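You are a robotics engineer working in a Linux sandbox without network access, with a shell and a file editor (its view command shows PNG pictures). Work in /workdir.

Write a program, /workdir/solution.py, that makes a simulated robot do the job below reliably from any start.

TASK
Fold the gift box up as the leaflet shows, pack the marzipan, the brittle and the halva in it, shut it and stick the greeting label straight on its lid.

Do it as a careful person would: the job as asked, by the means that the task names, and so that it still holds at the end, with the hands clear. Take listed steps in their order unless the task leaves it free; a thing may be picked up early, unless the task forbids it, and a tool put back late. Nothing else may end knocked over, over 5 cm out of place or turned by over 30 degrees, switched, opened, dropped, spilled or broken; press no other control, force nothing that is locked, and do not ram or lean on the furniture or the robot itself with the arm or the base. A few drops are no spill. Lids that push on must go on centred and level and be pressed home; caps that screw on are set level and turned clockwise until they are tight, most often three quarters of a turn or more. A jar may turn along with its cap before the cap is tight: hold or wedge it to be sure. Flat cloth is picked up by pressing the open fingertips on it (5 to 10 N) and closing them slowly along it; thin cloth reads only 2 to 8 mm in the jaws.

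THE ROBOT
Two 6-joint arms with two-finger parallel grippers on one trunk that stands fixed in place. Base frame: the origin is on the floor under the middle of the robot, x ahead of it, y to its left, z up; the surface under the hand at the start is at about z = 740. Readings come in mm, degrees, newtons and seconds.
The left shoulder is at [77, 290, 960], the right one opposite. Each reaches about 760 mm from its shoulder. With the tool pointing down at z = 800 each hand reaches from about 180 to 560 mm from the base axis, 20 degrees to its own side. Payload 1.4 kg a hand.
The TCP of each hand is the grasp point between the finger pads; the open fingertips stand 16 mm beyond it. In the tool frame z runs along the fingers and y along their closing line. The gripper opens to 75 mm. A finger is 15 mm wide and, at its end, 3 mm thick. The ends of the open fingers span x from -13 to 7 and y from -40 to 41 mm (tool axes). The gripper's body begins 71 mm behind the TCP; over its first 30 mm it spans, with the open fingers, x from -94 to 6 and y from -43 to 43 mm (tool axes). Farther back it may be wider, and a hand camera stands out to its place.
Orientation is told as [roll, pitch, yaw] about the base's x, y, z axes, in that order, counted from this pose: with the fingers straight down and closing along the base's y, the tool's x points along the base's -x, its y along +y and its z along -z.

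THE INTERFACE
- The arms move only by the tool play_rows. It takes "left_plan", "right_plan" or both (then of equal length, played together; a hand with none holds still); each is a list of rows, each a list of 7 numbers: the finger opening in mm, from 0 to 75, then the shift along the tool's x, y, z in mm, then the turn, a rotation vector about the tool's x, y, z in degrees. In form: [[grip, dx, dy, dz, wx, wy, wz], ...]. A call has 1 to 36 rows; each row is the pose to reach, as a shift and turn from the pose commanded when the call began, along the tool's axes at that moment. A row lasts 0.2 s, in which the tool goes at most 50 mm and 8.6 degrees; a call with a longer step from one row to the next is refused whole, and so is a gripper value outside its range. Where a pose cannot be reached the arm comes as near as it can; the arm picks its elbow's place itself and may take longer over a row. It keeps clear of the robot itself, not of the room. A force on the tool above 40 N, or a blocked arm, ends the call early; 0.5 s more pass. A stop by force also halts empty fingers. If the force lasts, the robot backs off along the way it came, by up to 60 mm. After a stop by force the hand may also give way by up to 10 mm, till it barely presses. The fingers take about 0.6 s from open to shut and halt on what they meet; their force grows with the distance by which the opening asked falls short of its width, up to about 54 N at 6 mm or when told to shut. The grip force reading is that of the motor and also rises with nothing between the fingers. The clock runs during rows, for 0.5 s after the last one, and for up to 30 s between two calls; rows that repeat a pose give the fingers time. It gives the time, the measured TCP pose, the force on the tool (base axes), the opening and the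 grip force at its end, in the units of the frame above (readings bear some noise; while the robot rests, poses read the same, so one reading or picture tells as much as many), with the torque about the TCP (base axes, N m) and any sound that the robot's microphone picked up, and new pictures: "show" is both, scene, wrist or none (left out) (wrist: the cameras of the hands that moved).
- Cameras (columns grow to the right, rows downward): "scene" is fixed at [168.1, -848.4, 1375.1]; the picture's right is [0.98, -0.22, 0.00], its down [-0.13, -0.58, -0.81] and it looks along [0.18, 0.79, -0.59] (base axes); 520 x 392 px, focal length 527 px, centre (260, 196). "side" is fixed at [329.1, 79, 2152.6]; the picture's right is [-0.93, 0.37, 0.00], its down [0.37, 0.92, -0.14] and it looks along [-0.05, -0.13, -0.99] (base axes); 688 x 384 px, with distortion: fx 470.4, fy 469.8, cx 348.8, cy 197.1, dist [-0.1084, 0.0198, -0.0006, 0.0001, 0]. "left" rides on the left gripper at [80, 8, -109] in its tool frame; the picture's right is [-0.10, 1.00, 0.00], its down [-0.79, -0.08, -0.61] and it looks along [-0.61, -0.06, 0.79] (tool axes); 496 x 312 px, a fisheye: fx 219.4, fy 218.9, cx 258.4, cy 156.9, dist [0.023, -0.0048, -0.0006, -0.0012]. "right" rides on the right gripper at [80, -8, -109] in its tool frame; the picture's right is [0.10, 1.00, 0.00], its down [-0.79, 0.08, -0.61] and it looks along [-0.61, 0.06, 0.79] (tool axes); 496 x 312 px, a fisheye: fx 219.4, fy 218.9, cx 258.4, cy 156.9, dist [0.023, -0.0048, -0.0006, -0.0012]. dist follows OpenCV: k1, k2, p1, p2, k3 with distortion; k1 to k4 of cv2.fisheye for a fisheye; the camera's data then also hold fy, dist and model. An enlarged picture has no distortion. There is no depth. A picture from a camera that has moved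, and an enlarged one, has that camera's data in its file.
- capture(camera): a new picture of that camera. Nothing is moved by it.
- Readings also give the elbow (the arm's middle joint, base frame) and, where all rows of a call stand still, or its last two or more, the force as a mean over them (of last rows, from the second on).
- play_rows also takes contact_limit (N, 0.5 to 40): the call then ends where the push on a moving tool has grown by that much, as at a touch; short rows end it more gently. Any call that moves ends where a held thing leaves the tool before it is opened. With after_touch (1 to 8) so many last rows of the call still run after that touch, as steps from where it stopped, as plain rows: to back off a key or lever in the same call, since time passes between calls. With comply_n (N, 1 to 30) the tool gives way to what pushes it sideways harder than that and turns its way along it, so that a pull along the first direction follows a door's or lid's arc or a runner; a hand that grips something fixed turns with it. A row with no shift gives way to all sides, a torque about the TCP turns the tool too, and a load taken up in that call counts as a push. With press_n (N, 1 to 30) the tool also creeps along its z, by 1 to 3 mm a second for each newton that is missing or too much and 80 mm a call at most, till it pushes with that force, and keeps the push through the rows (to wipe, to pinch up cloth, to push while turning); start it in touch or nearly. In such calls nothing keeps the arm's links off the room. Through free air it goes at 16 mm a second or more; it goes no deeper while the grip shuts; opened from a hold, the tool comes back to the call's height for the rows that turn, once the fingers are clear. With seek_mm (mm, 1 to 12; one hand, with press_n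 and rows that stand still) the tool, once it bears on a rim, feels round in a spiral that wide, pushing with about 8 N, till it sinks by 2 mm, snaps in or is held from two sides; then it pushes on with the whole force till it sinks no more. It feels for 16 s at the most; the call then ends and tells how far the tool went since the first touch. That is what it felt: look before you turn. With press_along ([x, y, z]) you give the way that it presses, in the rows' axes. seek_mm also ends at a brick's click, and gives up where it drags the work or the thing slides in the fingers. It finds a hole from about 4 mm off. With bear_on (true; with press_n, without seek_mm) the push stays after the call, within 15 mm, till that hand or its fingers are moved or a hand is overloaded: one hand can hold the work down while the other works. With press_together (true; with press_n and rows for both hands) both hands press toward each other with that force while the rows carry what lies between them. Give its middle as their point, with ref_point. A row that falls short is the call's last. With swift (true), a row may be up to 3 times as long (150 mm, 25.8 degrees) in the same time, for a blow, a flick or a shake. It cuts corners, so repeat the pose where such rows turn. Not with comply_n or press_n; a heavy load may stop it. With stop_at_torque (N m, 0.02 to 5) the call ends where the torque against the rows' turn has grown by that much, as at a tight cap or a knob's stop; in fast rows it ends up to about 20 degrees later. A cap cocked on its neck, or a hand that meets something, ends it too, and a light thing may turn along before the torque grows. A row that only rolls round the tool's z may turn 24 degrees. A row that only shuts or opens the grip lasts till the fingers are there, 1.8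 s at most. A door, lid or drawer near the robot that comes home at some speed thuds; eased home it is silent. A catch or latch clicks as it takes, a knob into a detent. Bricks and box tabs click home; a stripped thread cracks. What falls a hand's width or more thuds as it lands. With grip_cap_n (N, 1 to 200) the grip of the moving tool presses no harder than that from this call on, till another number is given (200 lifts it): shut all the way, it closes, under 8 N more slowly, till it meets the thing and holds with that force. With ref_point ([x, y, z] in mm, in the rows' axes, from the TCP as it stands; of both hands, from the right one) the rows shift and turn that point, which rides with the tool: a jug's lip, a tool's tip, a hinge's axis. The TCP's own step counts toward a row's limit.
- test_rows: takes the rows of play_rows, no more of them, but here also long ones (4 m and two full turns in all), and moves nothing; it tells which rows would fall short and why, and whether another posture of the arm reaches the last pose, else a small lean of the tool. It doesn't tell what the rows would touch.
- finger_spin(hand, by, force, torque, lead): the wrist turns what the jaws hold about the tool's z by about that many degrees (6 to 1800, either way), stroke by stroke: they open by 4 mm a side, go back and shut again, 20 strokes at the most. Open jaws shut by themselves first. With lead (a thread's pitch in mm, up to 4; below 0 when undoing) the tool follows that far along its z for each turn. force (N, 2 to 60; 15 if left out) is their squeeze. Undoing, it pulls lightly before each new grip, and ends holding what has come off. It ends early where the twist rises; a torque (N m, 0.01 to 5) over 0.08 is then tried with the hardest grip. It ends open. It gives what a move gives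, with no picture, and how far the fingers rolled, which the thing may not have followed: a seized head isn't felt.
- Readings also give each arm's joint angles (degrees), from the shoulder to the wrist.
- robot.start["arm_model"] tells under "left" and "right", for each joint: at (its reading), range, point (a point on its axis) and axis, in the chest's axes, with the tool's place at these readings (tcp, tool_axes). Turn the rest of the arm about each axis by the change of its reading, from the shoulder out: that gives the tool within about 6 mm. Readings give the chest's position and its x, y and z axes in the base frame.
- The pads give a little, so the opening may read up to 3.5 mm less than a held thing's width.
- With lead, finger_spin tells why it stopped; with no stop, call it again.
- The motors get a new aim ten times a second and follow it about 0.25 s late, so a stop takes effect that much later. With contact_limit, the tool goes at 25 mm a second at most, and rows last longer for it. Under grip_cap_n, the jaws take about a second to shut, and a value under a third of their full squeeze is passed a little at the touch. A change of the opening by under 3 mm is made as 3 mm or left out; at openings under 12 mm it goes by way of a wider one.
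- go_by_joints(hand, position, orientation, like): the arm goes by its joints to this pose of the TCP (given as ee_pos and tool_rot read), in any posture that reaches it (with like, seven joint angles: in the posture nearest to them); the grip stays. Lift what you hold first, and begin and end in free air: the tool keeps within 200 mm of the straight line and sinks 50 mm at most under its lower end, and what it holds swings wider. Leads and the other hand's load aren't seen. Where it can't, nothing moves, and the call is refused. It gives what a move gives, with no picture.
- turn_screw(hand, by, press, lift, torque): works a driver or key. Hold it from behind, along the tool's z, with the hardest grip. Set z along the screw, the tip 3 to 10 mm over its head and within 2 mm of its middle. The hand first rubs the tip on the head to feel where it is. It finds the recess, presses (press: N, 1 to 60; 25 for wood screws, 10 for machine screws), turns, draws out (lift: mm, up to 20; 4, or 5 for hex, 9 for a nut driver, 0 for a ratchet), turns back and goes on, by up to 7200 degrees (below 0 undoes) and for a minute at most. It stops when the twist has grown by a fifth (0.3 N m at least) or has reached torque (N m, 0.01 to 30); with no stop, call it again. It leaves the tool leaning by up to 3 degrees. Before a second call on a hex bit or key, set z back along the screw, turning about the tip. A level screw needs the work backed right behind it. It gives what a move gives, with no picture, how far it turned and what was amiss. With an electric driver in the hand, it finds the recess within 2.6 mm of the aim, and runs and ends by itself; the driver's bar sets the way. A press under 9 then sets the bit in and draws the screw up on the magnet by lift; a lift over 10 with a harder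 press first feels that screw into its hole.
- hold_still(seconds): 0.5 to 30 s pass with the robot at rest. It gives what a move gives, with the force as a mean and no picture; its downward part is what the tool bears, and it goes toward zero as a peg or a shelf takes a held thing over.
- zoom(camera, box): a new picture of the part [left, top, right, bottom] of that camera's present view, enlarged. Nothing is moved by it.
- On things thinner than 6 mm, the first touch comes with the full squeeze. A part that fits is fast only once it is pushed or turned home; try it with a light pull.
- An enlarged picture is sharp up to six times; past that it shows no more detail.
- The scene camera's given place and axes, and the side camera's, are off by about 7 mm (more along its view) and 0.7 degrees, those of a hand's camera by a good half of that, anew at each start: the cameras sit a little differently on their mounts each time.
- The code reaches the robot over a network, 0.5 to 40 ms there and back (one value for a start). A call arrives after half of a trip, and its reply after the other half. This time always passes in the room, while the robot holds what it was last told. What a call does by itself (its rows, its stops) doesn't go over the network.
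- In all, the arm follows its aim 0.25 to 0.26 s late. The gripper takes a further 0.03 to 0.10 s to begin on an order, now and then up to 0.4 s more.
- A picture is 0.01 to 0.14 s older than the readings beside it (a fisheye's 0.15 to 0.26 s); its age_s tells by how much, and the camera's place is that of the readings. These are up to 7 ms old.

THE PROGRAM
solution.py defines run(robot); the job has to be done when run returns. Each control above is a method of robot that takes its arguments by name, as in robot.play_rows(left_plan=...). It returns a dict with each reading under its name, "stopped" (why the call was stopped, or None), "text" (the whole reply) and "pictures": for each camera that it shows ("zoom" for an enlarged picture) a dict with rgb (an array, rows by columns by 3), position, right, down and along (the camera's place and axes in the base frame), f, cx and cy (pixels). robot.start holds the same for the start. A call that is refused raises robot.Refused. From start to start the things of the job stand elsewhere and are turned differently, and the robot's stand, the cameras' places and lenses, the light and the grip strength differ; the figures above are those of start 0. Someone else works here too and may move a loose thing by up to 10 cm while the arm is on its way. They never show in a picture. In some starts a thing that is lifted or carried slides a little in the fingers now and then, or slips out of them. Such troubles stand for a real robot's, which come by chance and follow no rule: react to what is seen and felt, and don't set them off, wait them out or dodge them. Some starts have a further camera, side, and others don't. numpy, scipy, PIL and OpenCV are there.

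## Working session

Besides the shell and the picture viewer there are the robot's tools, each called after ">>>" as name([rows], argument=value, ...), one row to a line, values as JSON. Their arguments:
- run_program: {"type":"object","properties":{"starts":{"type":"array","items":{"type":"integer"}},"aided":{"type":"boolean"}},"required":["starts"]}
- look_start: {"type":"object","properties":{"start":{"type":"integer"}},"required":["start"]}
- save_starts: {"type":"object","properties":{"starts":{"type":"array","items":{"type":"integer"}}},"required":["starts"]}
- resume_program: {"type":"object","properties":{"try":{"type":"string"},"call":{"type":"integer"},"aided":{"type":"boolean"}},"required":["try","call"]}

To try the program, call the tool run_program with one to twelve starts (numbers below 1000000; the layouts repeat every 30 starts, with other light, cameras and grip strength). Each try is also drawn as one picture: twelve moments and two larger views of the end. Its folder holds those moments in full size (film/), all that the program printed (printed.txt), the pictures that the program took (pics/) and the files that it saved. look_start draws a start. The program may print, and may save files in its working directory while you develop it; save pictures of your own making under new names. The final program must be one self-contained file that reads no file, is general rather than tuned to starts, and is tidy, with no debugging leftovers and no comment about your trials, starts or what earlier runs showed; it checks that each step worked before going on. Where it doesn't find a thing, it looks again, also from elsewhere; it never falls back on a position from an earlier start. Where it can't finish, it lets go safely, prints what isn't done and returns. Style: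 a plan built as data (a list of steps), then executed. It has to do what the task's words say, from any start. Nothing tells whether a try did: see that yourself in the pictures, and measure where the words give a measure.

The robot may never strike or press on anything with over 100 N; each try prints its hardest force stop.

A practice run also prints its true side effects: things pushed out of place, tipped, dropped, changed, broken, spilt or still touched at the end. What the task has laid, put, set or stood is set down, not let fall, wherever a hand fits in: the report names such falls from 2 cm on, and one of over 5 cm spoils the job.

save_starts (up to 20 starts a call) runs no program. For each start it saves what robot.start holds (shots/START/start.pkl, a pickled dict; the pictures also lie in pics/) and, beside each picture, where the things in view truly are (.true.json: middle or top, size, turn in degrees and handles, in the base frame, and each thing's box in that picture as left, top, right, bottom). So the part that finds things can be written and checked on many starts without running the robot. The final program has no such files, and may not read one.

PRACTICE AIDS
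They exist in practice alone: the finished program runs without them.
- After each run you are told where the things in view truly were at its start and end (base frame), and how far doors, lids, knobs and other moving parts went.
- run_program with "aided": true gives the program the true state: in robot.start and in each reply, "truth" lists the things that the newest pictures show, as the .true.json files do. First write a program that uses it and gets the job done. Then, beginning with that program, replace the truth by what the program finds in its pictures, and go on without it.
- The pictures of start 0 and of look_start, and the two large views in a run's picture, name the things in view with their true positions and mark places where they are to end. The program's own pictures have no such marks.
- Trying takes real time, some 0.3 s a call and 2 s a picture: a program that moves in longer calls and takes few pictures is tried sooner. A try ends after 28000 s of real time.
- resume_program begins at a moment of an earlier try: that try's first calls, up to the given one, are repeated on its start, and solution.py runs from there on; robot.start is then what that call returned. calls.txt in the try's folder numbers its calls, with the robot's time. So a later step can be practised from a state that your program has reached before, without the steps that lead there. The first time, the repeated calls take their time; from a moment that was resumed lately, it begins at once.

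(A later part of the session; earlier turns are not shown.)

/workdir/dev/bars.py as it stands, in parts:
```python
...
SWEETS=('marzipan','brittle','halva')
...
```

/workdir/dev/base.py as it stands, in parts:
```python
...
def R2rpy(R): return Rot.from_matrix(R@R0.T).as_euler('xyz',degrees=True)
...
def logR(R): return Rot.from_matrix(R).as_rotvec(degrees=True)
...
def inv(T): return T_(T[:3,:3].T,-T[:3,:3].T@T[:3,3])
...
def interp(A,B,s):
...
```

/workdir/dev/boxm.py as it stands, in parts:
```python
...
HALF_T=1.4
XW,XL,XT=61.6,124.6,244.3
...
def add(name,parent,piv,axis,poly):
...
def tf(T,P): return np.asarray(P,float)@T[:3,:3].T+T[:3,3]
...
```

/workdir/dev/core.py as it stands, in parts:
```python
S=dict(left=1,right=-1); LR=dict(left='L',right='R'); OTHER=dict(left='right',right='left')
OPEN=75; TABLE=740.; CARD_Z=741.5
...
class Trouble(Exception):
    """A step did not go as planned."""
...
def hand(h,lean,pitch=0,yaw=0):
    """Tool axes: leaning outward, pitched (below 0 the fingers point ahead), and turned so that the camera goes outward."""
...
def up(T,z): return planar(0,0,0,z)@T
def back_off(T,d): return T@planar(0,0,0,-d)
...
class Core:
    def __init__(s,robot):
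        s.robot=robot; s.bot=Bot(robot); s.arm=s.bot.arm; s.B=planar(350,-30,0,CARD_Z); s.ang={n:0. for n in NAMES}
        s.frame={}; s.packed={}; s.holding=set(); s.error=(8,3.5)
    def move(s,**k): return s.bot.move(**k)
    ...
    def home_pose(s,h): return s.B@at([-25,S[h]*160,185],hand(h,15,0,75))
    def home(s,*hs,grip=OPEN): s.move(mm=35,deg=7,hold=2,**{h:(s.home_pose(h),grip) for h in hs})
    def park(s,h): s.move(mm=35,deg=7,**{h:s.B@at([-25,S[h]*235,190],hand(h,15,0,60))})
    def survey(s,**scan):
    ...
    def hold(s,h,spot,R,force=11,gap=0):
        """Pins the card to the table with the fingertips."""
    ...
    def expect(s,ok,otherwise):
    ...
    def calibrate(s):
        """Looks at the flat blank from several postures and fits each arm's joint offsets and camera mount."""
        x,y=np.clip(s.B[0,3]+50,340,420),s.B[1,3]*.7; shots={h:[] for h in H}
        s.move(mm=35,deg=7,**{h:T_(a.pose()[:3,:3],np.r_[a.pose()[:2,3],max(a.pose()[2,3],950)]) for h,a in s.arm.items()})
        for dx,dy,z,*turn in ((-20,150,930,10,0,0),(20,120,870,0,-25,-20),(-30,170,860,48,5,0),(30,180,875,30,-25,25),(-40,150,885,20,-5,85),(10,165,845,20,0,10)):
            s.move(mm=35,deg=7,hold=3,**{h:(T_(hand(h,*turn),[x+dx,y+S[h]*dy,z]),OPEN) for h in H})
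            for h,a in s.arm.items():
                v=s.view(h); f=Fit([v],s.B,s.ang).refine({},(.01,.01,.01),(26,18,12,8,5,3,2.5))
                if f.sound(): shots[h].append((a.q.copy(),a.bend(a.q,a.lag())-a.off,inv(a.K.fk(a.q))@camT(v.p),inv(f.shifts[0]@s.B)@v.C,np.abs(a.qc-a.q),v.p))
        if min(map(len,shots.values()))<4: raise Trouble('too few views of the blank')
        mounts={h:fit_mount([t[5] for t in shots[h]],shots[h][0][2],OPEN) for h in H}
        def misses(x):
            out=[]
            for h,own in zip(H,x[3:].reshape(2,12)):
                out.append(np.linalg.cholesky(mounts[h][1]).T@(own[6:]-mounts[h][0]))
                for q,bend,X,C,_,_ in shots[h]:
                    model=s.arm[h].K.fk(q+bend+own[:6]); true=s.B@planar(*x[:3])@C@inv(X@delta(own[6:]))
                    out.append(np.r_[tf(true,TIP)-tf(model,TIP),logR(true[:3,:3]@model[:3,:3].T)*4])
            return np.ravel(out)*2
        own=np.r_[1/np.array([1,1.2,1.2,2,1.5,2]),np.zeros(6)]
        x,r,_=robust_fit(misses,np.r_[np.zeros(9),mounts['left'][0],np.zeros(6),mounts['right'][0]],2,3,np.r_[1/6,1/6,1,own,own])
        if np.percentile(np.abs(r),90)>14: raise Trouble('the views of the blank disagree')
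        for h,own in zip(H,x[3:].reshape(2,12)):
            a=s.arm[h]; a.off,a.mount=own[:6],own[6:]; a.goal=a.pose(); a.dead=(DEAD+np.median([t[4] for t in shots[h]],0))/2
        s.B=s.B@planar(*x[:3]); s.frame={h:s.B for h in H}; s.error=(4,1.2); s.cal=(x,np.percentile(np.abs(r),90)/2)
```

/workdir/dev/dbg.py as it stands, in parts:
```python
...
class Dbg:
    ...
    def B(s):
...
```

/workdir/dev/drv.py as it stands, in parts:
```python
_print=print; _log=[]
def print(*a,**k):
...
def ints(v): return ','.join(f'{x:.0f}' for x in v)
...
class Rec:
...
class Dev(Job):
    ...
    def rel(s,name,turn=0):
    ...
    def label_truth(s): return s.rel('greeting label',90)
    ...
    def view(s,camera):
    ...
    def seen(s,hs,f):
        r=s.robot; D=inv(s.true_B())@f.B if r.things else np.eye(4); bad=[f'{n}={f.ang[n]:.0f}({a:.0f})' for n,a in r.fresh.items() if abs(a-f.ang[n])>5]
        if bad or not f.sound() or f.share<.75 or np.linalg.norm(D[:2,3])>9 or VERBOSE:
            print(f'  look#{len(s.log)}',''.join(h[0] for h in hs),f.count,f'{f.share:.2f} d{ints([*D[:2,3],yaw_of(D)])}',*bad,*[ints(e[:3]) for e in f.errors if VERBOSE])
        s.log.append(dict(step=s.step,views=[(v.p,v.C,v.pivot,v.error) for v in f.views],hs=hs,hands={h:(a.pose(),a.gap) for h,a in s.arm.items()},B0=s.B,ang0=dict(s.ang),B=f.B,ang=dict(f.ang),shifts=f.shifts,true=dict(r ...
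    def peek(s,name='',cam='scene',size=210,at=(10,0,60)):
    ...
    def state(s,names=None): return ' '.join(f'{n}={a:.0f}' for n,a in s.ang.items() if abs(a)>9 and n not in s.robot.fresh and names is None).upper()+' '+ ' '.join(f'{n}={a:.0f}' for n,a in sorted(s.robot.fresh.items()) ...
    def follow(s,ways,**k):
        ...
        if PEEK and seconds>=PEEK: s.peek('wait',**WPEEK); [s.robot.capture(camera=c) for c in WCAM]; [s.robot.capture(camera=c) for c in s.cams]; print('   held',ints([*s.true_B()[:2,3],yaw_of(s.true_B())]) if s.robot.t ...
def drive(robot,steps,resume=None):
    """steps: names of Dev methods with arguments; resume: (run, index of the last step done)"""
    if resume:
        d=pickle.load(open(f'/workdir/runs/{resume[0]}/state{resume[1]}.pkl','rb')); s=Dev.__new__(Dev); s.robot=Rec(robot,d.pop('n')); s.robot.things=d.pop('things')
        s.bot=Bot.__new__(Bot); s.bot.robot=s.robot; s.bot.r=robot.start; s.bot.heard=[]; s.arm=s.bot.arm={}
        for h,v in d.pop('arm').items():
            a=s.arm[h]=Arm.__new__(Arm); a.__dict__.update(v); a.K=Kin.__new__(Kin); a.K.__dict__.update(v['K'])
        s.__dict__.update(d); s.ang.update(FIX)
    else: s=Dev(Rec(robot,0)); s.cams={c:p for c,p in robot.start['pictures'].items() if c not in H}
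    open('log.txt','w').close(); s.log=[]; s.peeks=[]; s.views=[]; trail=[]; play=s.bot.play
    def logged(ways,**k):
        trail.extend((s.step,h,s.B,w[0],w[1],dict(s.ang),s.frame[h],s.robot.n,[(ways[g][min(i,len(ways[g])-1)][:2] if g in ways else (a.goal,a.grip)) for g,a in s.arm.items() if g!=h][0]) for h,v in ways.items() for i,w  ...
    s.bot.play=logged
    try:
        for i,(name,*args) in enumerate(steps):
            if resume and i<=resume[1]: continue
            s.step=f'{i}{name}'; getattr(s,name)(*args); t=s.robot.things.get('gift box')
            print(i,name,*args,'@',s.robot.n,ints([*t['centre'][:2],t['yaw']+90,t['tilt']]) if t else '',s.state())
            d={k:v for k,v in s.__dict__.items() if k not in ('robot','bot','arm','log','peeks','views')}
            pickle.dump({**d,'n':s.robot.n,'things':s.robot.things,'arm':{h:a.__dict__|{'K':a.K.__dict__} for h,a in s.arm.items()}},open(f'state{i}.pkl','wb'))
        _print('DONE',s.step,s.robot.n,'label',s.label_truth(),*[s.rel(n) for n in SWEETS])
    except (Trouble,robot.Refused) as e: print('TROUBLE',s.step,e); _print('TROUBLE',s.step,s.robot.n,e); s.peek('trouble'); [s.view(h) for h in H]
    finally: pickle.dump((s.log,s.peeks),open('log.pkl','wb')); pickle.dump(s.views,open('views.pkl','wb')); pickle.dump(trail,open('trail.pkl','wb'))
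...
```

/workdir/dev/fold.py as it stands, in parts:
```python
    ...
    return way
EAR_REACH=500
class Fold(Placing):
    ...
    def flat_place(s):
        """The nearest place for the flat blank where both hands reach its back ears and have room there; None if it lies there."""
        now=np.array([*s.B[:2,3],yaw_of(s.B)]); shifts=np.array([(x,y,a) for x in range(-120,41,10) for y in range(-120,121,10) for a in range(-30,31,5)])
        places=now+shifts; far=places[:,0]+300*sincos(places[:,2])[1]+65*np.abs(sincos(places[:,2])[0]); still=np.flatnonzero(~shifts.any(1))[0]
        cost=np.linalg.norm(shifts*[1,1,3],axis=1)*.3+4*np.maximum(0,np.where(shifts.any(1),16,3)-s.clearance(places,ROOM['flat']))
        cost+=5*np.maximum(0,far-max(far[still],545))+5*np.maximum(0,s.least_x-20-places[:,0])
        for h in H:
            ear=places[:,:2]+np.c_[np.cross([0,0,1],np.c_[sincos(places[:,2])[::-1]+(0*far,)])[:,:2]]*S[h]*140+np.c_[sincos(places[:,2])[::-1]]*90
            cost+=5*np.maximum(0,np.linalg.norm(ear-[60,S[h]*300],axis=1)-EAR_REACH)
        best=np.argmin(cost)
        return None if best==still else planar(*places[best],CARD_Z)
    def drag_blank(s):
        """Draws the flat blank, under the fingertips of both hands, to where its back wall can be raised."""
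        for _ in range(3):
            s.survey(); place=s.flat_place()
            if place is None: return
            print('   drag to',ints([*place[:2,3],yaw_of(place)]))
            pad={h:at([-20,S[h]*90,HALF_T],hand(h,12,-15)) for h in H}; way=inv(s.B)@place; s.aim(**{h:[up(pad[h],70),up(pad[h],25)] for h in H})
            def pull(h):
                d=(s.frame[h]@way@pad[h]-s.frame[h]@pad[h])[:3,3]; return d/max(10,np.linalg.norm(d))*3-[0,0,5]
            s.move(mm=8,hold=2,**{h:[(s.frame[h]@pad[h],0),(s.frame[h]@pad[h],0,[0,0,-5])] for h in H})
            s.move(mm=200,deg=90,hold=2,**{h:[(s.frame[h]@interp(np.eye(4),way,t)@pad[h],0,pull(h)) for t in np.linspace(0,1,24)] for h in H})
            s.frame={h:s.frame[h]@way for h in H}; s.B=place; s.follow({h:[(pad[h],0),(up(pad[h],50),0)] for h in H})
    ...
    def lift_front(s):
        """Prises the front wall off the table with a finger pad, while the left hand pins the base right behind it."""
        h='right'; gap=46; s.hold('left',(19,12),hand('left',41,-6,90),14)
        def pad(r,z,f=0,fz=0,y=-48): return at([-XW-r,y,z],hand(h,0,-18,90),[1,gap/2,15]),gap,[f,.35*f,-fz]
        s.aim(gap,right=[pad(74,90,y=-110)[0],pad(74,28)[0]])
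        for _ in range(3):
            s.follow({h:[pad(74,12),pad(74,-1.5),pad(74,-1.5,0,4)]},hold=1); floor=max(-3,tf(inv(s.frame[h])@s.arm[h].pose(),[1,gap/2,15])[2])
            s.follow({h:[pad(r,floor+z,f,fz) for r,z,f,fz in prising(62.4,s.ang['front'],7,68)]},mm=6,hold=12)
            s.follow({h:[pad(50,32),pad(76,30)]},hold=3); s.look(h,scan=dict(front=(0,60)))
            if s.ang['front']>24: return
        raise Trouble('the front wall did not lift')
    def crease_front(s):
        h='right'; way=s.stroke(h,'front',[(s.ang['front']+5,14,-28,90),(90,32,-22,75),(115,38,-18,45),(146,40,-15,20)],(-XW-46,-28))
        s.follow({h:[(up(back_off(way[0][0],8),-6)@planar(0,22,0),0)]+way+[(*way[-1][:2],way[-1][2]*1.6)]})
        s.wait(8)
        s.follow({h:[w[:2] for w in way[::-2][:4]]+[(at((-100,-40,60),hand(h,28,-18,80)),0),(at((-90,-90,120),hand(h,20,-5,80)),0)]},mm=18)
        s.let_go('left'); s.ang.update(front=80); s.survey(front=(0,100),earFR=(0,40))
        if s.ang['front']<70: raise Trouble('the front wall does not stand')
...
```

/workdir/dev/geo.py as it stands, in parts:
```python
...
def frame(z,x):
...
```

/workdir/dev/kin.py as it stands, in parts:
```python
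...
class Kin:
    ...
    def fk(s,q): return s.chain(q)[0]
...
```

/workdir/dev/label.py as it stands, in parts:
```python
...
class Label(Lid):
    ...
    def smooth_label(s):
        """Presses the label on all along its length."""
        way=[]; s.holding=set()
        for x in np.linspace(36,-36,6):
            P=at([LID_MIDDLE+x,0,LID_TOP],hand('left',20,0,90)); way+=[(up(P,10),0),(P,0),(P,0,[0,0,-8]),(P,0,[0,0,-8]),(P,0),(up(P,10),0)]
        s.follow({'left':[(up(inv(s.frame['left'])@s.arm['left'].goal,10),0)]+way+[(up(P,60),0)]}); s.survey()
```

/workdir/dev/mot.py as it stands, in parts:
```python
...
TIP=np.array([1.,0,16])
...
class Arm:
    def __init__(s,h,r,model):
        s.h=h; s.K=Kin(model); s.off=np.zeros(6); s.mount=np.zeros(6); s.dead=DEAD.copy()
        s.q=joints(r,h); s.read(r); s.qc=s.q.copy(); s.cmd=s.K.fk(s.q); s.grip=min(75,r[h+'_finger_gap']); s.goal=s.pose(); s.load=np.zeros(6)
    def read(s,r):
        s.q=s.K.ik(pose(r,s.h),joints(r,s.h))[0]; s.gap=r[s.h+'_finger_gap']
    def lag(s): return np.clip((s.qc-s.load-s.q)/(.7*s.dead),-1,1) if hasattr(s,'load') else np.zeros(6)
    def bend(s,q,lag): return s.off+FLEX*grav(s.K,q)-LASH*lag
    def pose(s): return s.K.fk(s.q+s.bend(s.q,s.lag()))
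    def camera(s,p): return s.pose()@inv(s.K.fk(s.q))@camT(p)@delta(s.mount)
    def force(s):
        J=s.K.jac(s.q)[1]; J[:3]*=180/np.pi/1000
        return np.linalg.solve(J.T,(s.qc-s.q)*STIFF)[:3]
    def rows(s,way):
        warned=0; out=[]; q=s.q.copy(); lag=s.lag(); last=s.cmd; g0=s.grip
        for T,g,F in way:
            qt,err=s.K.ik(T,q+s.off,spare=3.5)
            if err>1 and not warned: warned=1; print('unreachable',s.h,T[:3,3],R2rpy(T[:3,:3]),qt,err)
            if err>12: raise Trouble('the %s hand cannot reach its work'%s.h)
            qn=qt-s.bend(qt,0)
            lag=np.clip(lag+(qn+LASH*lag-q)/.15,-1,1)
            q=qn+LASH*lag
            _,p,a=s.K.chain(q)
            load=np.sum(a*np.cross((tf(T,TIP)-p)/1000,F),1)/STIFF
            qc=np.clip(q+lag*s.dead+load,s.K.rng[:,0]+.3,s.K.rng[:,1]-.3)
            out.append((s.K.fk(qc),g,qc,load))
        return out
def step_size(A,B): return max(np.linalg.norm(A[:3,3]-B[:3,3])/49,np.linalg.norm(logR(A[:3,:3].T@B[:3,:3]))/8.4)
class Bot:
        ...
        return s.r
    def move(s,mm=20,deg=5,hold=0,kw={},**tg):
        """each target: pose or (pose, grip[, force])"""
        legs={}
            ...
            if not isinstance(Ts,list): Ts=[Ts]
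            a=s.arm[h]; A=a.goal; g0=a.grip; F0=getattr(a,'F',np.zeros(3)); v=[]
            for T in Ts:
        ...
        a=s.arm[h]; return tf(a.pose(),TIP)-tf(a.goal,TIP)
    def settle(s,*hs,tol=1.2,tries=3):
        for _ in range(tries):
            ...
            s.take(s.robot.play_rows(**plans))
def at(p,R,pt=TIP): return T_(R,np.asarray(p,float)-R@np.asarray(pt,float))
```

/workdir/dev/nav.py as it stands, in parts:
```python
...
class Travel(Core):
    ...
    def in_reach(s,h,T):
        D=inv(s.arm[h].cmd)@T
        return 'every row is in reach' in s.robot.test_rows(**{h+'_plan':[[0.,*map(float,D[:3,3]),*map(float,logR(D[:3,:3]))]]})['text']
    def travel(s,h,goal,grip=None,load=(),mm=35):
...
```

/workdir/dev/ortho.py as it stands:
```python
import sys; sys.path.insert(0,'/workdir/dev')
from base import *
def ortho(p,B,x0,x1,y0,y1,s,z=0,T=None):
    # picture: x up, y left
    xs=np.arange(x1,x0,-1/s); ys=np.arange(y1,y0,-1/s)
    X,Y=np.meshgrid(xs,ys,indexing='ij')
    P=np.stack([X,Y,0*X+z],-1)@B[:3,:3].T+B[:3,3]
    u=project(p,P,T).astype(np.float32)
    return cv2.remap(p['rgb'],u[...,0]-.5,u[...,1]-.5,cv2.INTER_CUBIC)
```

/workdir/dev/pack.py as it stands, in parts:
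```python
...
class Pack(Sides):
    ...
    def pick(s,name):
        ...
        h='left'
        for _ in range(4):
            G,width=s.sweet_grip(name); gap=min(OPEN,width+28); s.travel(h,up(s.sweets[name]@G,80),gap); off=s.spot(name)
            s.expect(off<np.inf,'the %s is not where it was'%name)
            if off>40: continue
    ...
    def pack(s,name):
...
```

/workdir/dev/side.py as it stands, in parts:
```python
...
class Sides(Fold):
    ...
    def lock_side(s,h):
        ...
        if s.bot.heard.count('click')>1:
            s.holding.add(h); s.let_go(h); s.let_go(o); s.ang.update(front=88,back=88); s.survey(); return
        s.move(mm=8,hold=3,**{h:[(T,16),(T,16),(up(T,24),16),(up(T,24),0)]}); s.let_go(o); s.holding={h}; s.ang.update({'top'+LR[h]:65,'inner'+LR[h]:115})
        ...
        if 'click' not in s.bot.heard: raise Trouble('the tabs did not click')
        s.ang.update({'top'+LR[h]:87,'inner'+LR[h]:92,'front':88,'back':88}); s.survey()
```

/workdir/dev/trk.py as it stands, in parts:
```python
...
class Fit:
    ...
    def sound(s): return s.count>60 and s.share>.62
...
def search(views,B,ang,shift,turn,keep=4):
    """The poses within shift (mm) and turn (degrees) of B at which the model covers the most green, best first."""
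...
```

```bash
cd /workdir; for k in 7 26 12 0; do echo == $k; cat runs/089_start$k/log.txt; done; cat dev/geo.py; cat dev/lib.py
```

```text
== 7
0 find_blank @ 4 317,-31,-7,0  
1 calibrate @ 23 317,-31,-7,0  
   found marzipan=0.39 brittle=0.00 halva=0.65 label=0.61
   found marzipan=0.86 brittle=0.00 halva=0.73 label=0.61
   found marzipan=0.86 brittle=0.00 halva=0.85 label=0.79
   found marzipan=0.86 brittle=1.00 halva=0.85 label=0.79
    marz 14,-9,-1    brit 13,-7,-1    halv 14,-7,-1    gree 4,-5,-0
2 find_things @ 34 317,-31,-7,0  
3 drag_blank @ 37 317,-31,-7,0  
  look#1 lr 507 0.97 d11,-2,-1
  look#2 lr 543 0.97 d9,-2,-1
4 prise_back_ears @ 46 318,-33,-7,0  earBL=16 earBR=17
   to 390,-10,0
5 raise_back @ 52 380,-16,1,0 BACK=86 earBL=54 earBR=59
   held 378,-16,3 BACK=84 earBR=15 e-3,3,-1 e1,2,-1
   held 358,-19,1 EARBR=32 back=140 earBL=-5 earFL=4 e-9,-1,1 e-1,0,-0
6 crease_back @ 74 385,-16,0,0 BACK=80 earBL=10
  look#6 l 267 0.80 d7,-7,-1
7 lift_front @ 90 394,-20,3,0  back=77 earBL=10 front=24
STOP stopped in row 7 (right hand): the force on the tool passed its limit at 40 N (the readings are from after the stop); the commanded pose is now the measured one
TROUBLE 8crease_front stopped in row 7 (right hand): the force on the tool passed its limit at 40 N (the readings are from after the stop); the commanded pose is now the measured one
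== 26
0 find_blank @ 4 288,24,-26,0  
1 calibrate @ 23 288,24,-26,0  
   found marzipan=0.73 brittle=0.28 halva=0.80 label=0.88
   found marzipan=0.84 brittle=0.95 halva=0.80 label=0.88
    marz -14,1,1    brit -15,4,1    halv -15,3,1    gree -2,3,1
2 find_things @ 28 288,24,-26,0  
3 drag_blank @ 31 288,24,-26,0  
  look#1 lr 489 0.98 d-9,-4,1
  look#2 lr 532 0.97 d-9,-3,2
4 prise_back_ears @ 40 288,24,-26,0  earBL=16 earBR=16
   to 390,0,0
5 raise_back @ 46 402,-10,1,1 BACK=86 earBL=54 earBR=60
  look#3 l 456 0.96 d-13,6,1
  look#4 r 392 0.91 d-12,3,2
   held 399,-11,2 BACK=83 earBR=19 e-4,4,0 e1,2,-0
   held 390,-17,0 EARBR=34 back=139 earBL=-5 e-6,-2,4 e1,-3,-1
  look#5 lr 870 0.96 d-10,3,1
6 crease_back @ 68 410,-13,-1,0 BACK=79 earBL=12
  look#6 l 257 0.81 d-14,2,1
  look#7 r 192 0.96 d-13,4,1
SHORT right row 5 (row 5: the arm would meet the other arm; short by 13.0 mm and 3.0 degrees) [333.2 -54.  807.8]
TROUBLE 7lift_front the arm falls short
== 12
0 find_blank @ 4 462,-98,-29,0  
1 calibrate @ 23 462,-98,-29,0  
   found marzipan=0.89 brittle=0.98 halva=0.00 label=0.22
   found marzipan=0.89 brittle=0.98 halva=0.52 label=0.22
   found marzipan=0.89 brittle=1.00 halva=0.52 label=0.69
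   found marzipan=0.89 brittle=1.00 halva=0.73 label=0.69
    marz 2,-1,-2    brit 2,-4,-1    halv -1,-6,-1    gree -9,-7,-1
2 find_things @ 34 462,-98,-29,0  
unreachable left [519.8 111.7 934.1] [ -0.4 -11.5 -97.3] [ 23.4  54.7  33.7  84.5  79.  -73.4] 1.3429530498185547
   drag to 399,-63,-5
unreachable left [515.   44.2 931.9] [ -4.7 -14.9 -97.7] [ 28.8  60.8  23.   84.5  74.6 -68. ] 3.427710950262788
   drag to 396,-64,-6
   drag to 393,-63,-5
3 drag_blank @ 61 405,-60,-8,0  
unreachable left [509.7  35.9 765.7] [-14.4   0.3  -9. ] [24.7 80.9 23.  69.4 76.2 17. ] 1.007643203625943
unreachable left [509.7  35.9 765.7] [-14.4   0.3  -9. ] [24.7 80.9 23.  69.4 76.2 17. ] 1.0072267649855366
unreachable left [508.1  24.9 797.7] [-14.4   0.3  -9. ] [25.7 77.3 23.  71.2 76.2 18.6] 1.507006112152128
4 prise_back_ears @ 70 401,-61,-6,0  
   to 399,-66,-7
unreachable left [498.4  13.8 799.6] [-14.2   0.2  -7.1] [27.2 77.1 23.  72.  76.7 21.6] 1.0148880847186765
TROUBLE 5raise_back an ear is not in the jaws
== 0
0 find_blank @ 4 288,-128,-7,0  
1 calibrate @ 23 288,-128,-7,0  
   found marzipan=0.85 brittle=0.84 halva=0.75 label=0.96
    marz 3,-3,-1    brit 2,-5,-1    halv 1,-8,-1    gree -8,-6,-0
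2 find_things @ 26 288,-128,-7,0  
   drag to 282,-103,3
SHORT right row 8 (row 8: the arm would meet the robot's body; short by 14.0 mm and 8.0 degrees) [ 246.9 -222.5  784.1]
TROUBLE 3drag_blank the arm falls short
exec(open('/workdir/dev/lib.py').read())
_d,_=shot(7); KIN={h:Kin(_d['arm_model'][h]) for h in H}; SG=dict(left=1,right=-1)
def _plate():
    zs=np.array([15,11,6,0,-7,-15,-22,-30,-40,-50,-60]); xe=np.interp(-zs,[-15,-6,15,30,40,43,60],[-4,-14,-35,-55,-75,-94,-94]); th=np.interp(-zs,[-15,0,12,30,50,60],[3,5.3,7.6,15,24,24]); o=[]
    for z,x0,t in zip(zs,xe,th):
        for x in np.linspace(x0,6,max(2,int((6-x0)/9)+1)):
            o+=[(x,0,z),(x,max(3,t*np.interp(x,[x0,6],[.25,1])),z)]
    return np.array(o)
PL=_plate()
def _box(a,b,s=12):
    g=np.meshgrid(*[np.linspace(p,q,max(2,int((q-p)/s)+1)) for p,q in zip(a,b)],indexing='ij'); P=np.stack(g,-1).reshape(-1,3)
    return P[((P==a)|(P==b)).any(1)]
RAIL=_box([-94,-43,-90],[6,43,-66]); MOTOR=np.array([(-44.5+29*np.cos(a),29*np.sin(a),z) for a in np.arange(0,6.2,.5) for z in np.arange(-195,-89,15)])
CAM=np.vstack([_box([76,-20,-135],[104,20,-107]),np.linspace([-15,0,-130],[80,0,-122],9)])
_S=np.random.RandomState(0).randn(40,3); _S/=np.linalg.norm(_S,axis=1)[:,None]
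def parts(h,T,gap,q=None):
    o={'f+':tf(T,PL+[0,gap/2,0]),'f-':tf(T,(PL+[0,gap/2,0])*[1,-1,1]),'rail':tf(T,RAIL),'motor':tf(T,MOTOR),'cam':tf(T,CAM)}
    if q is not None:
        _,p,a=KIN[h].chain(q)
        o['wrist']=np.vstack([c+33*_S for c in (p[4],p[4]-20*a[4],p[3],(p[3]+p[4])/2)])
        o['arm']=np.vstack([c+30*_S for c in np.linspace(p[3],p[2],6)])
    return o
def reach(h,T,q=None):
    K=KIN[h]; q,e=K.ik(T,[30,50,60,60,90,30] if q is None else q,60)
    return q,e,np.minimum(q-K.rng[:,0],K.rng[:,1]-q)[2:].min()
def pdist(P,poly):
    a=poly; d=np.roll(poly,-1,0)-a; r=P[:,None,:2]-a
    t=np.clip((r*d).sum(2)/(d*d).sum(1),0,1); e=np.linalg.norm(r-t[...,None]*d,axis=2).min(1)
    ins=((d[:,0]*r[...,1]-d[:,1]*r[...,0])>=-1e-6).all(1)
    return np.hypot(np.where(ins,0,e),P[:,2])-1.5
def clear(pp,B,ang,skip=(),lim=12):
    F=frames(ang); o={}
    for k,P in pp.items():
        o[k,'table']=P[:,2].min()-740
        for n in PANELS:
            o[k,n]=pdist(tf(inv(B@F[n]),P),HULL[n]).min()
    return {f'{k}/{n}':round(v) for (k,n),v in o.items() if v<lim and not any(n.startswith(s) and k[0]=='f' for s in skip)}
def hh(p1,p2):
    from scipy.spatial import cKDTree
    return min((round(cKDTree(a).query(b)[0].min()),k,n) for k,a in p1.items() for n,b in p2.items())
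def BX(x,y=0,yaw=0): return T_(Rz(yaw),[x,y,741.5])
def frame(z,x):
    z=np.array(z,float); z/=np.linalg.norm(z); x=np.array(x,float); x=x-z*(x@z); x/=np.linalg.norm(x); return np.stack([x,np.cross(z,x),z],1)
def fingers(gap): return np.vstack([PL+[0,gap/2,0],(PL+[0,gap/2,0])*[1,-1,1]])
def dense(gap):
    zs=np.linspace(15,-50,27); xe=np.interp(-zs,[-15,-6,15,30,40,43,60],[-4,-14,-35,-55,-75,-94,-94]); th=np.interp(-zs,[-15,0,12,30,50,60],[3,5.3,7.6,15,24,24])
    P=np.vstack([np.c_[xe,0*zs+3,zs],np.c_[0*zs+6,th,zs],np.c_[xe,0*zs,zs],np.c_[0*zs+6,0*zs,zs]])+[0,gap/2,0]
    return np.vstack([P,P*[1,-1,1]])
def touch(F,poly,R,spot,gap=0,side=-1):
    """tool pose with the tip over `spot` of the panel and the fingers just touching its face"""
    T=at([*spot,0],F[:3,:3].T@R); P=tf(T,dense(gap)); ins=pdist(P*[1,1,0],poly)<-1
    T[2,3]+=side*(1.5-(P[ins,2]*side).min()); return F@T
def hand(h,lean,pitch,yaw): return Rx(-SG[h]*lean)@Ry(pitch)@Rz(-SG[h]*yaw)@R0
import sys,glob
for f in ('base','boxm','vis','kin','mot','trk','bars'): exec(open(f'/workdir/dev/{f}.py').read())
exec(open('/workdir/dev/ortho.py').read().split('from base import *')[1])
def shot(i):
    d=pickle.load(open(f'/workdir/shots/{i}/start.pkl','rb')); T={}
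    for f in glob.glob(f'/workdir/shots/{i}/pics/*.true.json'):
        for t in json.load(open(f))['things']: T[t['name']]=t
    return d,T
def boxT(T):
    b=T['gift box']; return T_(Rz(b['yaw']+90),np.array(b['centre'])+[0,0,.4])
def save(fn,a): cv2.imwrite('/workdir/v/'+fn,np.ascontiguousarray(a[:,:,::-1]))
def tile(ims,n):
    h=max(i.shape[0] for i in ims); w=max(i.shape[1] for i in ims)
    ims=[np.pad(i,((0,h-i.shape[0]),(0,w-i.shape[1]),(0,0))) for i in ims]
    while len(ims)%n: ims.append(0*ims[0])
    return np.vstack([np.hstack(ims[k:k+n]) for k in range(0,len(ims),n)])
def lastrun():
    import os
    return sorted(glob.glob('/workdir/runs/*'))[-1]
def loadrec(run):
    f=open((glob.glob(f'/workdir/runs/{run}*')[0] if run!='-' else lastrun())+'/rec.pkl','rb'); o=[]
    while True:
        try: o.append(pickle.load(f))
        except EOFError: return o
class Replay:
    class Refused(Exception): pass
    def __init__(s,run): s.rec=loadrec(run); s.start=s.rec[0][2]; s.i=0
    def __getattr__(s,n):
        def f(**k):
            s.i+=1; assert s.rec[s.i][0]==n,(s.i,n,s.rec[s.i][0]); return s.rec[s.i][2]
        return f

def draw_edges(v,B,ang,z=1.):
    img=cv2.resize((255*(v.p['rgb']/255.)**.7).astype(np.uint8),None,fx=z,fy=z); L,k,u,n,card=v.edges(stack(B,ang),ang)
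    for q,c in zip(u*z-.5,card): cv2.circle(img,(int(q[0]*4),int(q[1]*4)),2,(255,255,0) if c else (255,0,255),-1,cv2.LINE_AA,2)
    return img
```

```bash
cd /workdir; cat > solution.py <<'E'
def run(robot):
    p=lambda t:print(t[:700].replace('\n',' | '),'\n')
    go=[[75,0,y,0,0,0,0] for y in (40,80,120,160,200,200,160,120,80,80)]
    r=robot.test_rows(right_plan=go); p(r['text']); print(list(r))
    r=robot.test_rows(right_plan=[[75,0,y/2,0,0,0,0] for y in (40,80,120,160,200,200,160,120,80,80)],left_plan=[[75,0,-y/2,0,0,0,0] for y in (40,80,120,160,200,200,160,120,80,80)]); p(r['text'])
    r=robot.play_rows(right_plan=go); print({k:v for k,v in r.items() if 'reach' in k or k in('t','stopped','right_ee_pos')})
    r=robot.play_rows(right_plan=[[75,0,y,0,0,0,0] for y in (40,80,120,120,120)]); print({k:v for k,v in r.items() if 'reach' in k or k in('t','stopped','right_ee_pos')})
    r=robot.play_rows(right_plan=[[75,0,y,0,0,0,0] for y in (-40,-80,-120,-120,-120)]); print({k:v for k,v in r.items() if 'reach' in k or k in('t','stopped','right_ee_pos')})
E
```

```text
(no output)
```

>>> run_program(starts=[0], aided=true)

```text
start 0: the program ran to its end; ended at 3 s after 5 calls; force stops 0; side effects: none; picture: runs/090_start0/film.png
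truly, at the start (base frame, mm): gift box middle [288.0, -128.0, 741.0], turned -97.0 degrees; marzipan middle [240.0, 225.0, 757.0], turned -91.0 degrees; gift box inside top [292.0, -128.0, 743.0], turned -97.0 degrees; brittle middle [322.0, 230.0, 756.0], turned -87.0 degrees; halva middle [404.0, 234.0, 757.0], turned -83.0 degrees; greeting label middle [409.0, -408.0, 815.0], turned -119.0 degrees; gift box left inner wall middle [312.0, 70.0, 741.0], turned to 0.0 degrees (shut 90.0, open 0.0); gift box back wall middle [381.0, -139.0, 741.0], turned to -0.0 degrees (shut 90.0, open 0.0); sweets board middle [322.0, 230.0, 744.0], turned -87.0 degrees; gift box left wall top middle [308.0, 36.0, 741.0], turned to 0.0 degrees (shut 90.0, open 0.0); gift box front wall middle [196.0, -117.0, 741.0], turned to 0.0 degrees (shut 90.0, open 0.0); gift box left outer wall middle [304.0, 1.0, 741.0], turned to 0.0 degrees (shut 90.0, open 0.0); gift box left back ear middle [394.0, -17.0, 741.0], turned to 0.0 degrees (shut 90.0, open 0.0); gift box right outer wall middle [273.0, -257.0, 741.0], turned to 0.0 degrees (shut 90.0, open 0.0); gift box right back ear middle [365.0, -260.0, 741.0], turned to 0.0 degrees (shut 90.0, open 0.0); gift box left front ear middle [212.0, 5.0, 741.0], turned to -0.0 degrees (shut 90.0, open 0.0)
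truly, at the end (base frame, mm): gift box middle [288.0, -128.0, 741.0], turned -97.0 degrees; marzipan middle [240.0, 225.0, 757.0], turned -91.0 degrees; gift box inside top [292.0, -128.0, 743.0], turned -97.0 degrees; brittle middle [322.0, 230.0, 756.0], turned -87.0 degrees; halva middle [404.0, 234.0, 757.0], turned -83.0 degrees; greeting label middle [409.0, -408.0, 815.0], turned -119.0 degrees; gift box left inner wall middle [312.0, 70.0, 741.0], turned to 0.0 degrees (shut 90.0, open 0.0); gift box back wall middle [381.0, -139.0, 741.0], turned to -0.0 degrees (shut 90.0, open 0.0); sweets board middle [322.0, 230.0, 744.0], turned -87.0 degrees; gift box left wall top middle [308.0, 36.0, 741.0], turned to 0.0 degrees (shut 90.0, open 0.0); gift box front wall middle [196.0, -117.0, 741.0], turned to 0.0 degrees (shut 90.0, open 0.0); gift box right outer wall middle [273.0, -257.0, 741.0], turned to 0.0 degrees (shut 90.0, open 0.0); gift box left outer wall middle [304.0, 1.0, 741.0], turned to 0.0 degrees (shut 90.0, open 0.0); gift box right back ear middle [365.0, -260.0, 741.0], turned to 0.0 degrees (shut 90.0, open 0.0); gift box left back ear middle [394.0, -17.0, 741.0], turned to 0.0 degrees (shut 90.0, open 0.0); gift box lid middle [471.0, -150.0, 741.0], turned to -0.0 degrees (shut 90.0, open 0.0)
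truly, parts that move: gift box left inner wall turns from 90 (shut) to 0 (open) degrees: 0 at the start, 0 to 0 on the way, 0 at the end; gift box back wall turns from 90 (shut) to 0 (open) degrees: -0 at the start, -0 to -0 on the way, -0 at the end; gift box left wall top turns from 90 (shut) to 0 (open) degrees: 0 at the start, 0 to 0 on the way, 0 at the end; gift box front wall turns from 90 (shut) to 0 (open) degrees: 0 at the start, 0 to 0 on the way, 0 at the end; gift box left outer wall turns from 90 (shut) to 0 (open) degrees: 0 at the start, 0 to 0 on the way, 0 at the end; gift box left back ear turns from 90 (shut) to 0 (open) degrees: 0 at the start, 0 to 0 on the way, 0 at the end; gift box right outer wall turns from 90 (shut) to 0 (open) degrees: 0 at the start, 0 to 0 on the way, 0 at the end; gift box right back ear turns from 90 (shut) to 0 (open) degrees: 0 at the start, 0 to 0 on the way, 0 at the end
right hand would fall short: row 3, 4, 5, 6, 7, 8 (row 3: the arm would meet the other arm; short by 10.0 mm and 0.0 degrees; another posture of the arm reaches the last pose) 

['stopped', 'text', 'right hand would fall short', 'truth', 'pictures']
every row is in reach 

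{'stopped': None, 't': 1.2, 'right_ee_pos': [309.6, -8.7, 989.8], 'right hand out of reach, approached as far as the arm can': 'row 3 (row 3: the arm would meet the other arm; short by 10.0 mm and 0.0 degrees)'}
{'stopped': None, 't': 1.9, 'right_ee_pos': [306.0, -10.1, 991.2], 'right hand out of reach, approached as far as the arm can': 'row 1 (row 1: the arm would meet the other arm; short by 39.0 mm and 0.0 degrees)'}
{'stopped': None, 't': 3.5, 'right_ee_pos': [310.6, -126.3, 986.3]}
```

```bash
cd /workdir/dev; cp -r . ../dev_bak_089; python3 - <<'E'
import re
m=open('mot.py').read()
a=m.index("def step_size"); b=m.index("    def move(s,mm=20")
m=m[:a]+'''def apart(A,B):
    """The distance and the angle between two poses."""
    return np.array([np.linalg.norm(A[:3,3]-B[:3,3]),np.linalg.norm(logR(A[:3,:3].T@B[:3,:3]))])
def as_row(start,T,grip):
    D=inv(start)@T
    return [float(x) for x in (np.clip(grip,0,75),*D[:3,3],*logR(D[:3,:3]))]
SHORTFALL=' hand out of reach, approached as far as the arm can'
class Bot:
    """Moves the arms along ways of (pose, opening, force), and keeps track of what they were last told."""
    def __init__(s,robot):
        s.robot=robot; s.r=robot.start; s.heard=[]; s.carrying=False
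        s.arm={h:Arm(h,s.r,s.r['arm_model'][h]) for h in H}
    def take(s,r):
        s.r=r; s.heard+=re.findall(r'\\w+',str(r.get('heard','')))
        for a in s.arm.values(): a.read(r)
        return r
    def resync(s,h):
        """After a stop the commanded pose is known only roughly. This sets it anew; the hand must be in free air."""
        a=s.arm[h]; pose={'position':a.cmd[:3,3].tolist(),'orientation':R2rpy(a.cmd[:3,:3]).tolist()}
        s.take(s.robot.go_by_joints(hand=h,like=s.r[h+'_joint angles'],**pose)); a.lost=False
    def play(s,ways,patience=5,**kw):
        n=max(len(v) for v in ways.values()); ways={h:v+[v[-1]]*(n-len(v)) for h,v in ways.items()}
        rows={h:s.arm[h].rows(v) for h,v in ways.items()}; fine={h:[(s.arm[h].cmd,)] for h in ways}; source=[0]
        for i in range(n):
            m=int(np.ceil(max(1e-3,*(max(apart(fine[h][-1][0],rows[h][i][0])/[49,8.4]) for h in ways)))); source+=[i]*m
            for h in ways: fine[h]+=[(interp(fine[h][-1][0],rows[h][i][0],(k+1)/m),)+rows[h][i][1:] for k in range(m)]
        for k in range(1,len(source),36):
            r=s.take(s.robot.play_rows(**{h+'_plan':[as_row(s.arm[h].cmd,T,g) for T,g,_,_ in v[k:k+36]] for h,v in fine.items()},**kw))
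            hitch=r['stopped'] or ' '.join(r.get(h+SHORTFALL,'') for h in ways).strip()
            ended=re.search(r'row (\\d+)',hitch); row=min(len(source)-1,k+(int(ended[1])-1 if ended else 35))
            for h,v in fine.items():
                a=s.arm[h]; a.cmd,a.grip,a.qc,a.load=v[row]; a.goal=ways[h][source[row]][0]
                short=re.search(r'short by (\\S+) mm and (\\S+) deg',r.get(h+SHORTFALL,''))
                if short:
                    part=np.array(short.groups(),float)@[1,3]/(apart(a.cmd,v[row-1][0])@[1,3]+.1)
                    a.cmd=interp(a.cmd,v[row-1][0],min(1,part)); a.lost=True
            if not hitch: continue
            print('   HITCH',hitch[:110],*[ints(s.arm[h].goal[:3,3]) for h in ways])
            if r['stopped']:
                kept={h:[(a.goal,a.grip,a.F)] for h,a in s.arm.items()}
                for a in s.arm.values(): a.qc=a.q.copy(); a.cmd=a.K.fk(a.q); a.load=np.zeros(6)
                if patience and 'left the tool' in hitch and not s.carrying:
                    return s.play({**kept,**{h:v[source[row]:] for h,v in ways.items()}},patience-1,**kw)
            elif patience:
                rest=[i for i in range(source[row],n) if any(apart(v[i][0],v[source[row]][0])@[1,3]>4 or v[i][1]!=s.arm[h].grip for h,v in ways.items())]
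                return s.play({h:v[rest[0]:] for h,v in ways.items()},patience-1,**kw) if rest else r
            for a in s.arm.values(): a.goal=a.pose(); a.F=np.zeros(3); a.lost=True
            raise Trouble(hitch)
        return s.r
'''+m[b:]
a=m.index("    def settle"); b=m.index("def at(p,R")
m=m[:a]+m[b:]
m=m.replace("F0=getattr(a,'F',np.zeros(3))","F0=a.F")
m=m.replace("s.goal=s.pose(); s.load=np.zeros(6)","s.load=np.zeros(6); s.goal=s.pose(); s.F=np.zeros(3); s.lost=False")
m=m.replace(" if hasattr(s,'load') else np.zeros(6)","")
a=m.index("    def force(s)"); b=m.index("    def rows(s")
m=m[:a]+m[b:]
m=m.replace("if err>1 and not warned","if err>3 and not warned").replace("; last=s.cmd; g0=s.grip","")
open('mot.py','w').write(m)

c=open('core.py').read()
c=c.replace("""    def home(s,*hs,grip=OPEN): s.move(mm=35,deg=7,hold=2,**{h:(s.home_pose(h),grip) for h in hs})
""","""    def home(s,*hs):
        s.move(mm=35,deg=7,hold=2,**{h:(s.home_pose(h),OPEN) for h in hs})
        for h in hs:
            if s.arm[h].lost: s.bot.resync(h)
""")
c=c.replace("s.frame={}; s.packed={};","s.frame={}; s.packed={}; s.calibrated=False; s.label=None; s.locked=set(); s.labelled=False;")
c=c.replace("s.error=(4,1.2); s.cal=(x,np.percentile(np.abs(r),90)/2)","s.error=(4,1.2); s.calibrated=True")
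open('core.py','w').write(c)

n=open('nav.py').read()
n=n.replace("""        D=inv(s.arm[h].cmd)@T
        return 'every row is in reach' in s.robot.test_rows(**{h+'_plan':[[0.,*map(float,D[:3,3]),*map(float,logR(D[:3,:3]))]]})['text']""","""        return h+' hand would fall short' not in s.robot.test_rows(**{h+'_plan':[as_row(s.arm[h].cmd,T,0)]})""")
open('nav.py','w').write(n)

f=open('fold.py').read()
f=f.replace("EAR_REACH=500","EAR_REACH=472")
f=f.replace("np.linalg.norm(ear-[60,S[h]*300],axis=1)-EAR_REACH)","np.linalg.norm(ear-[60,S[h]*300],axis=1)-EAR_REACH-14*~shifts.any(1))")
f=f.replace("pad={h:at([-20,S[h]*90,HALF_T],hand(h,12,-15)) for h in H}","""far=np.interp(max(s.B[0,3],place[0,3]),(300,400),(0,1))
            pad={h:at([10-45*far,S[h]*100,HALF_T],hand(h,15,-15*far,80-50*far)) for h in H}""")
f=f.replace("return d/max(10,np.linalg.norm(d))*3-[0,0,5]","return d/max(10,np.linalg.norm(d))*4-[0,0,5]")
f=f.replace("s.hold('left',(19,12),hand('left',41,-6,90),14)","s.hold('left',(22,16),hand('left',41,0,90),15)")
f=f.replace("y=-48): return at([-XW-r,y,z],hand(h,0,-18,90)","y=-58): return at([-XW-r,y,z],hand(h,4,-18,90)")
f=f.replace("""        for _ in range(3):
            s.follow({h:[pad(74,12)""","""        for _ in range(4):
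            if s.ang['front']>27: return
            s.follow({h:[pad(74,12)""")
f=f.replace("""            if s.ang['front']>24: return
        raise Trouble('the front wall did not lift')""","""        s.expect(s.ang['front']>27,'the front wall did not lift')""")
f=f.replace("[(s.ang['front']+5,14,-28,90),","[(max(37,s.ang['front']+5),14,-28,90),")
open('fold.py','w').write(f)

d=open('side.py').read()
d=d.replace("s.ang.update(front=88,back=88); s.survey(); return","s.ang.update(front=88,back=88); s.locked.add(h); s.survey(); return")
d=d.replace("'front':88,'back':88}); s.survey()","'front':88,'back':88}); s.locked.add(h); s.survey()")
open('side.py','w').write(d)
l=open('label.py').read()
l=l.replace("[(up(P,60),0)]}); s.survey()","[(up(P,60),0)]}); s.survey(); s.labelled=True")
open('label.py','w').write(l)
E
cat > steps.py <<'E'
from collections import Counter, namedtuple
# A stage: what it does, how to tell that it is done, the hinges that it works (with their ranges), and its steps.
Stage=namedtuple('Stage','name done hinges steps')
def folded(hinge,least): return lambda job:job.ang[hinge]>least
def build_plan():
    plan=[Stage('find the blank',lambda job:job.calibrated,{},[('find_blank',),('calibrate',)]),
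          Stage('find the sweets and the label',lambda job:job.label is not None,{},[('find_things',)]),
          Stage('fold the back wall up',folded('back',66),dict(back=(0,100),earBL=(0,60),earBR=(0,60)),[('drag_blank',),('prise_back_ears',),('raise_back',),('crease_back',)]),
          Stage('fold the front wall up',folded('front',66),dict(front=(0,100)),[('lift_front',),('crease_front',)])]
    for h in ('right','left'):
        for wall,word in (('F','front'),('B','back')):
            ear='ear'+wall+LR[h]; plan.append(Stage(f'fold the {h} {word} ear in',folded(ear,62),{ear:(0,100)},[('crease_ear',h,wall)]))
    for h,steps in (('right',[('lift_side','right'),('hold_back_wall','left')]),('left',[('hold_side_wall','right'),('lift_side','left')])):
        hinges={'outer'+LR[h]:(0,95),'inner'+LR[h]:(0,120),'top'+LR[h]:(0,90)}
        plan.append(Stage(f'roll the {h} side over the ears',lambda job,h=h:h in job.locked,hinges,[('slide_box',h,370,420),*steps,('roll_side',h),('lock_side',h)]))
    for name in SWEETS:
        plan.append(Stage(f'pack the {name}',lambda job,name=name:name in job.packed,{},[('slide_box','lid',372,385),('park','right'),('pack',name)]))
    for h in ('right','left'):
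        wing='wing'+LR[h]; plan.append(Stage(f'fold the {h} wing of the lid in',folded(wing,62),{wing:(0,110)},[('hold_tuck',OTHER[h]),('crease_wing',h)]))
    return plan+[Stage('fold the tuck flap',folded('tuck',45),dict(tuck=(0,100)),[('pin_box','left'),('fold_tuck','right')]),
                 Stage('shut the lid',folded('lid',84),dict(lid=(-10,92)),[('shut_lid','right')]),
                 Stage('stick the label on the lid',lambda job:job.labelled,{},[('take_label',),('stick_label',),('smooth_label',)])]
TRIES=3
class Job(Label):
    def withdraw(s):
        """Lets go of the card and draws both hands back the way that their fingers came."""
        s.holding=set()
        for h,a in s.arm.items():
            if tf(a.goal,TIP)[2]<900:
                gap=max(a.grip,30*(a.gap>1)); s.move(mm=20,kw=dict(grip_cap_n=200),**{h:[(a.goal,gap)]*3+[back_off(a.goal,15),up(back_off(a.goal,60),50)]})
    def perform(s,name,*args): getattr(s,name)(*args)
    def attempt(s,stage,steps):
        try:
            for step in steps: s.perform(*step)
        except (Trouble,s.robot.Refused) as trouble:
            print(f'{stage.name}: {trouble}'); s.perform('recover',stage.hinges)
    def recover(s,hinges):
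        s.withdraw()
        if s.calibrated: s.survey(**hinges)
    def work(s,plan):
        tries=Counter()
        while (stage:=next((stage for stage in plan if not stage.done(s)),None)):
            tries[stage.name]+=1; s.expect(tries[stage.name]<=TRIES,'it has been tried %d times'%TRIES)
            s.attempt(stage,stage.steps)
E
python3 - <<'E'
d=open('/workdir/dev/drv.py').read()
a=d.index("def drive(")
d=d[:a]+'''    def attempt(s,stage,steps):
        s.stage=stage.name; s.index=len(stage.steps)-len(steps); super().attempt(stage,steps)
    def perform(s,name,*args):
        s.count+=1; s.index+=1; s.step=f'{s.count}{name}'
        if name=='recover':
            s.troubles.append(f'{s.last}@{s.robot.n}'); s.index=99; s.peek('trouble'); [s.view(h) for h in H]
            if len(s.troubles)>MAXT: raise Finished
        s.last=s.step; super().perform(name,*args); t=s.robot.things.get('gift box')
        print(s.count,name,*[a for a in args if isinstance(a,str)],'@',s.robot.n,ints([*t['centre'][:2],t['yaw']+90,t['tilt']]) if t else '',s.state())
        d={k:v for k,v in s.__dict__.items() if k not in ('robot','bot','arm','log','peeks','views')}
        pickle.dump({**d,'n':s.robot.n,'things':s.robot.things,'carrying':s.bot.carrying,'heard':s.bot.heard,'arm':{h:a.__dict__|{'K':a.K.__dict__} for h,a in s.arm.items()}},open(f'state{s.count}.pkl','wb'))
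        if ' '.join([name,*map(str,args)]).startswith(LAST): raise Finished
class Finished(Exception): pass
def drive(robot,resume=None):
    """resume: (run, number of the last step done)"""
    if resume:
        d=pickle.load(open(f'/workdir/runs/{resume[0]}/state{resume[1]}.pkl','rb')); s=Dev.__new__(Dev); s.robot=Rec(robot,d.pop('n')); s.robot.things=d.pop('things')
        s.bot=Bot.__new__(Bot); s.bot.robot=s.robot; s.bot.r=robot.start; s.bot.heard=d.pop('heard'); s.bot.carrying=d.pop('carrying'); s.arm=s.bot.arm={}
        for h,v in d.pop('arm').items():
            a=s.arm[h]=Arm.__new__(Arm); a.__dict__.update(v); a.K=Kin.__new__(Kin); a.K.__dict__.update(v['K'])
        s.__dict__.update(d); s.ang.update(FIX); s.__dict__.update(SET)
    else: s=Dev(Rec(robot,0)); s.cams={c:p for c,p in robot.start['pictures'].items() if c not in H}; s.count=-1
    open('log.txt','w').close(); s.log=[]; s.peeks=[]; s.views=[]; s.troubles=[]; trail=[]; play=s.bot.play; plan=build_plan()
    def logged(ways,*a,**k):
        trail.extend((s.step,h,s.B,w[0],w[1],dict(s.ang),s.frame[h],s.robot.n,[(ways[g][min(i,len(ways[g])-1)][:2] if g in ways else (a.goal,a.grip)) for g,a in s.arm.items() if g!=h][0]) for h,v in ways.items() for i,w in enumerate(v)); return play(ways,*a,**k)
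    s.bot.play=logged
    try:
        if resume:
            stage=next(t for t in plan if t.name==s.stage); s.attempt(stage,stage.steps[s.index:])
        s.work(plan); _print('DONE',s.robot.n,'label',s.label_truth(),*[s.rel(n) for n in SWEETS],s.troubles)
    except Finished: _print('END',s.step,s.robot.n,s.troubles)
    except (Trouble,robot.Refused) as e: print('GIVEUP',s.step,e); _print('GIVEUP',s.step,s.robot.n,e,s.troubles); s.peek('trouble'); [s.view(h) for h in H]
    finally: pickle.dump((s.log,s.peeks),open('log.pkl','wb')); pickle.dump(s.views,open('views.pkl','wb')); pickle.dump(trail,open('trail.pkl','wb'))
WATCH=None; WPEEK={}; WCAM=(); VERBOSE=0; PEEK=3; FIX={}; SET={}; TRACE=None; TPEEK=None; TSTEP=""; MAXT=3
'''
d=d.replace("if bad or not f.sound() or f.share<.75 or np.linalg.norm(D[:2,3])>9 or VERBOSE:","if bad or not f.sound() or f.share<.7 or np.linalg.norm(D[:2,3])>20 or VERBOSE:")
open('/workdir/dev/drv.py','w').write(d)
E
cat > b.sh <<'E'
#!/bin/sh
# b.sh LASTSTEP [RUN STEP] [extra python]
cd /workdir/dev; cat base.py boxm.py vis.py kin.py mot.py trk.py bars.py core.py nav.py place.py fold.py side.py pack.py lid.py label.py steps.py drv.py > ../solution.py
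R=None; [ -n "$2" ] && [ "$2" != - ] && R="('$(basename $(ls -d /workdir/runs/$2*|head -1))',$3)"
printf '%s\n' "LAST='$1'" "$4" "def run(robot): drive(robot,$R)" >> ../solution.py; python3 -m py_compile ../solution.py
E
./b.sh end - - 'MAXT=2'
```

```text
(no output)
```

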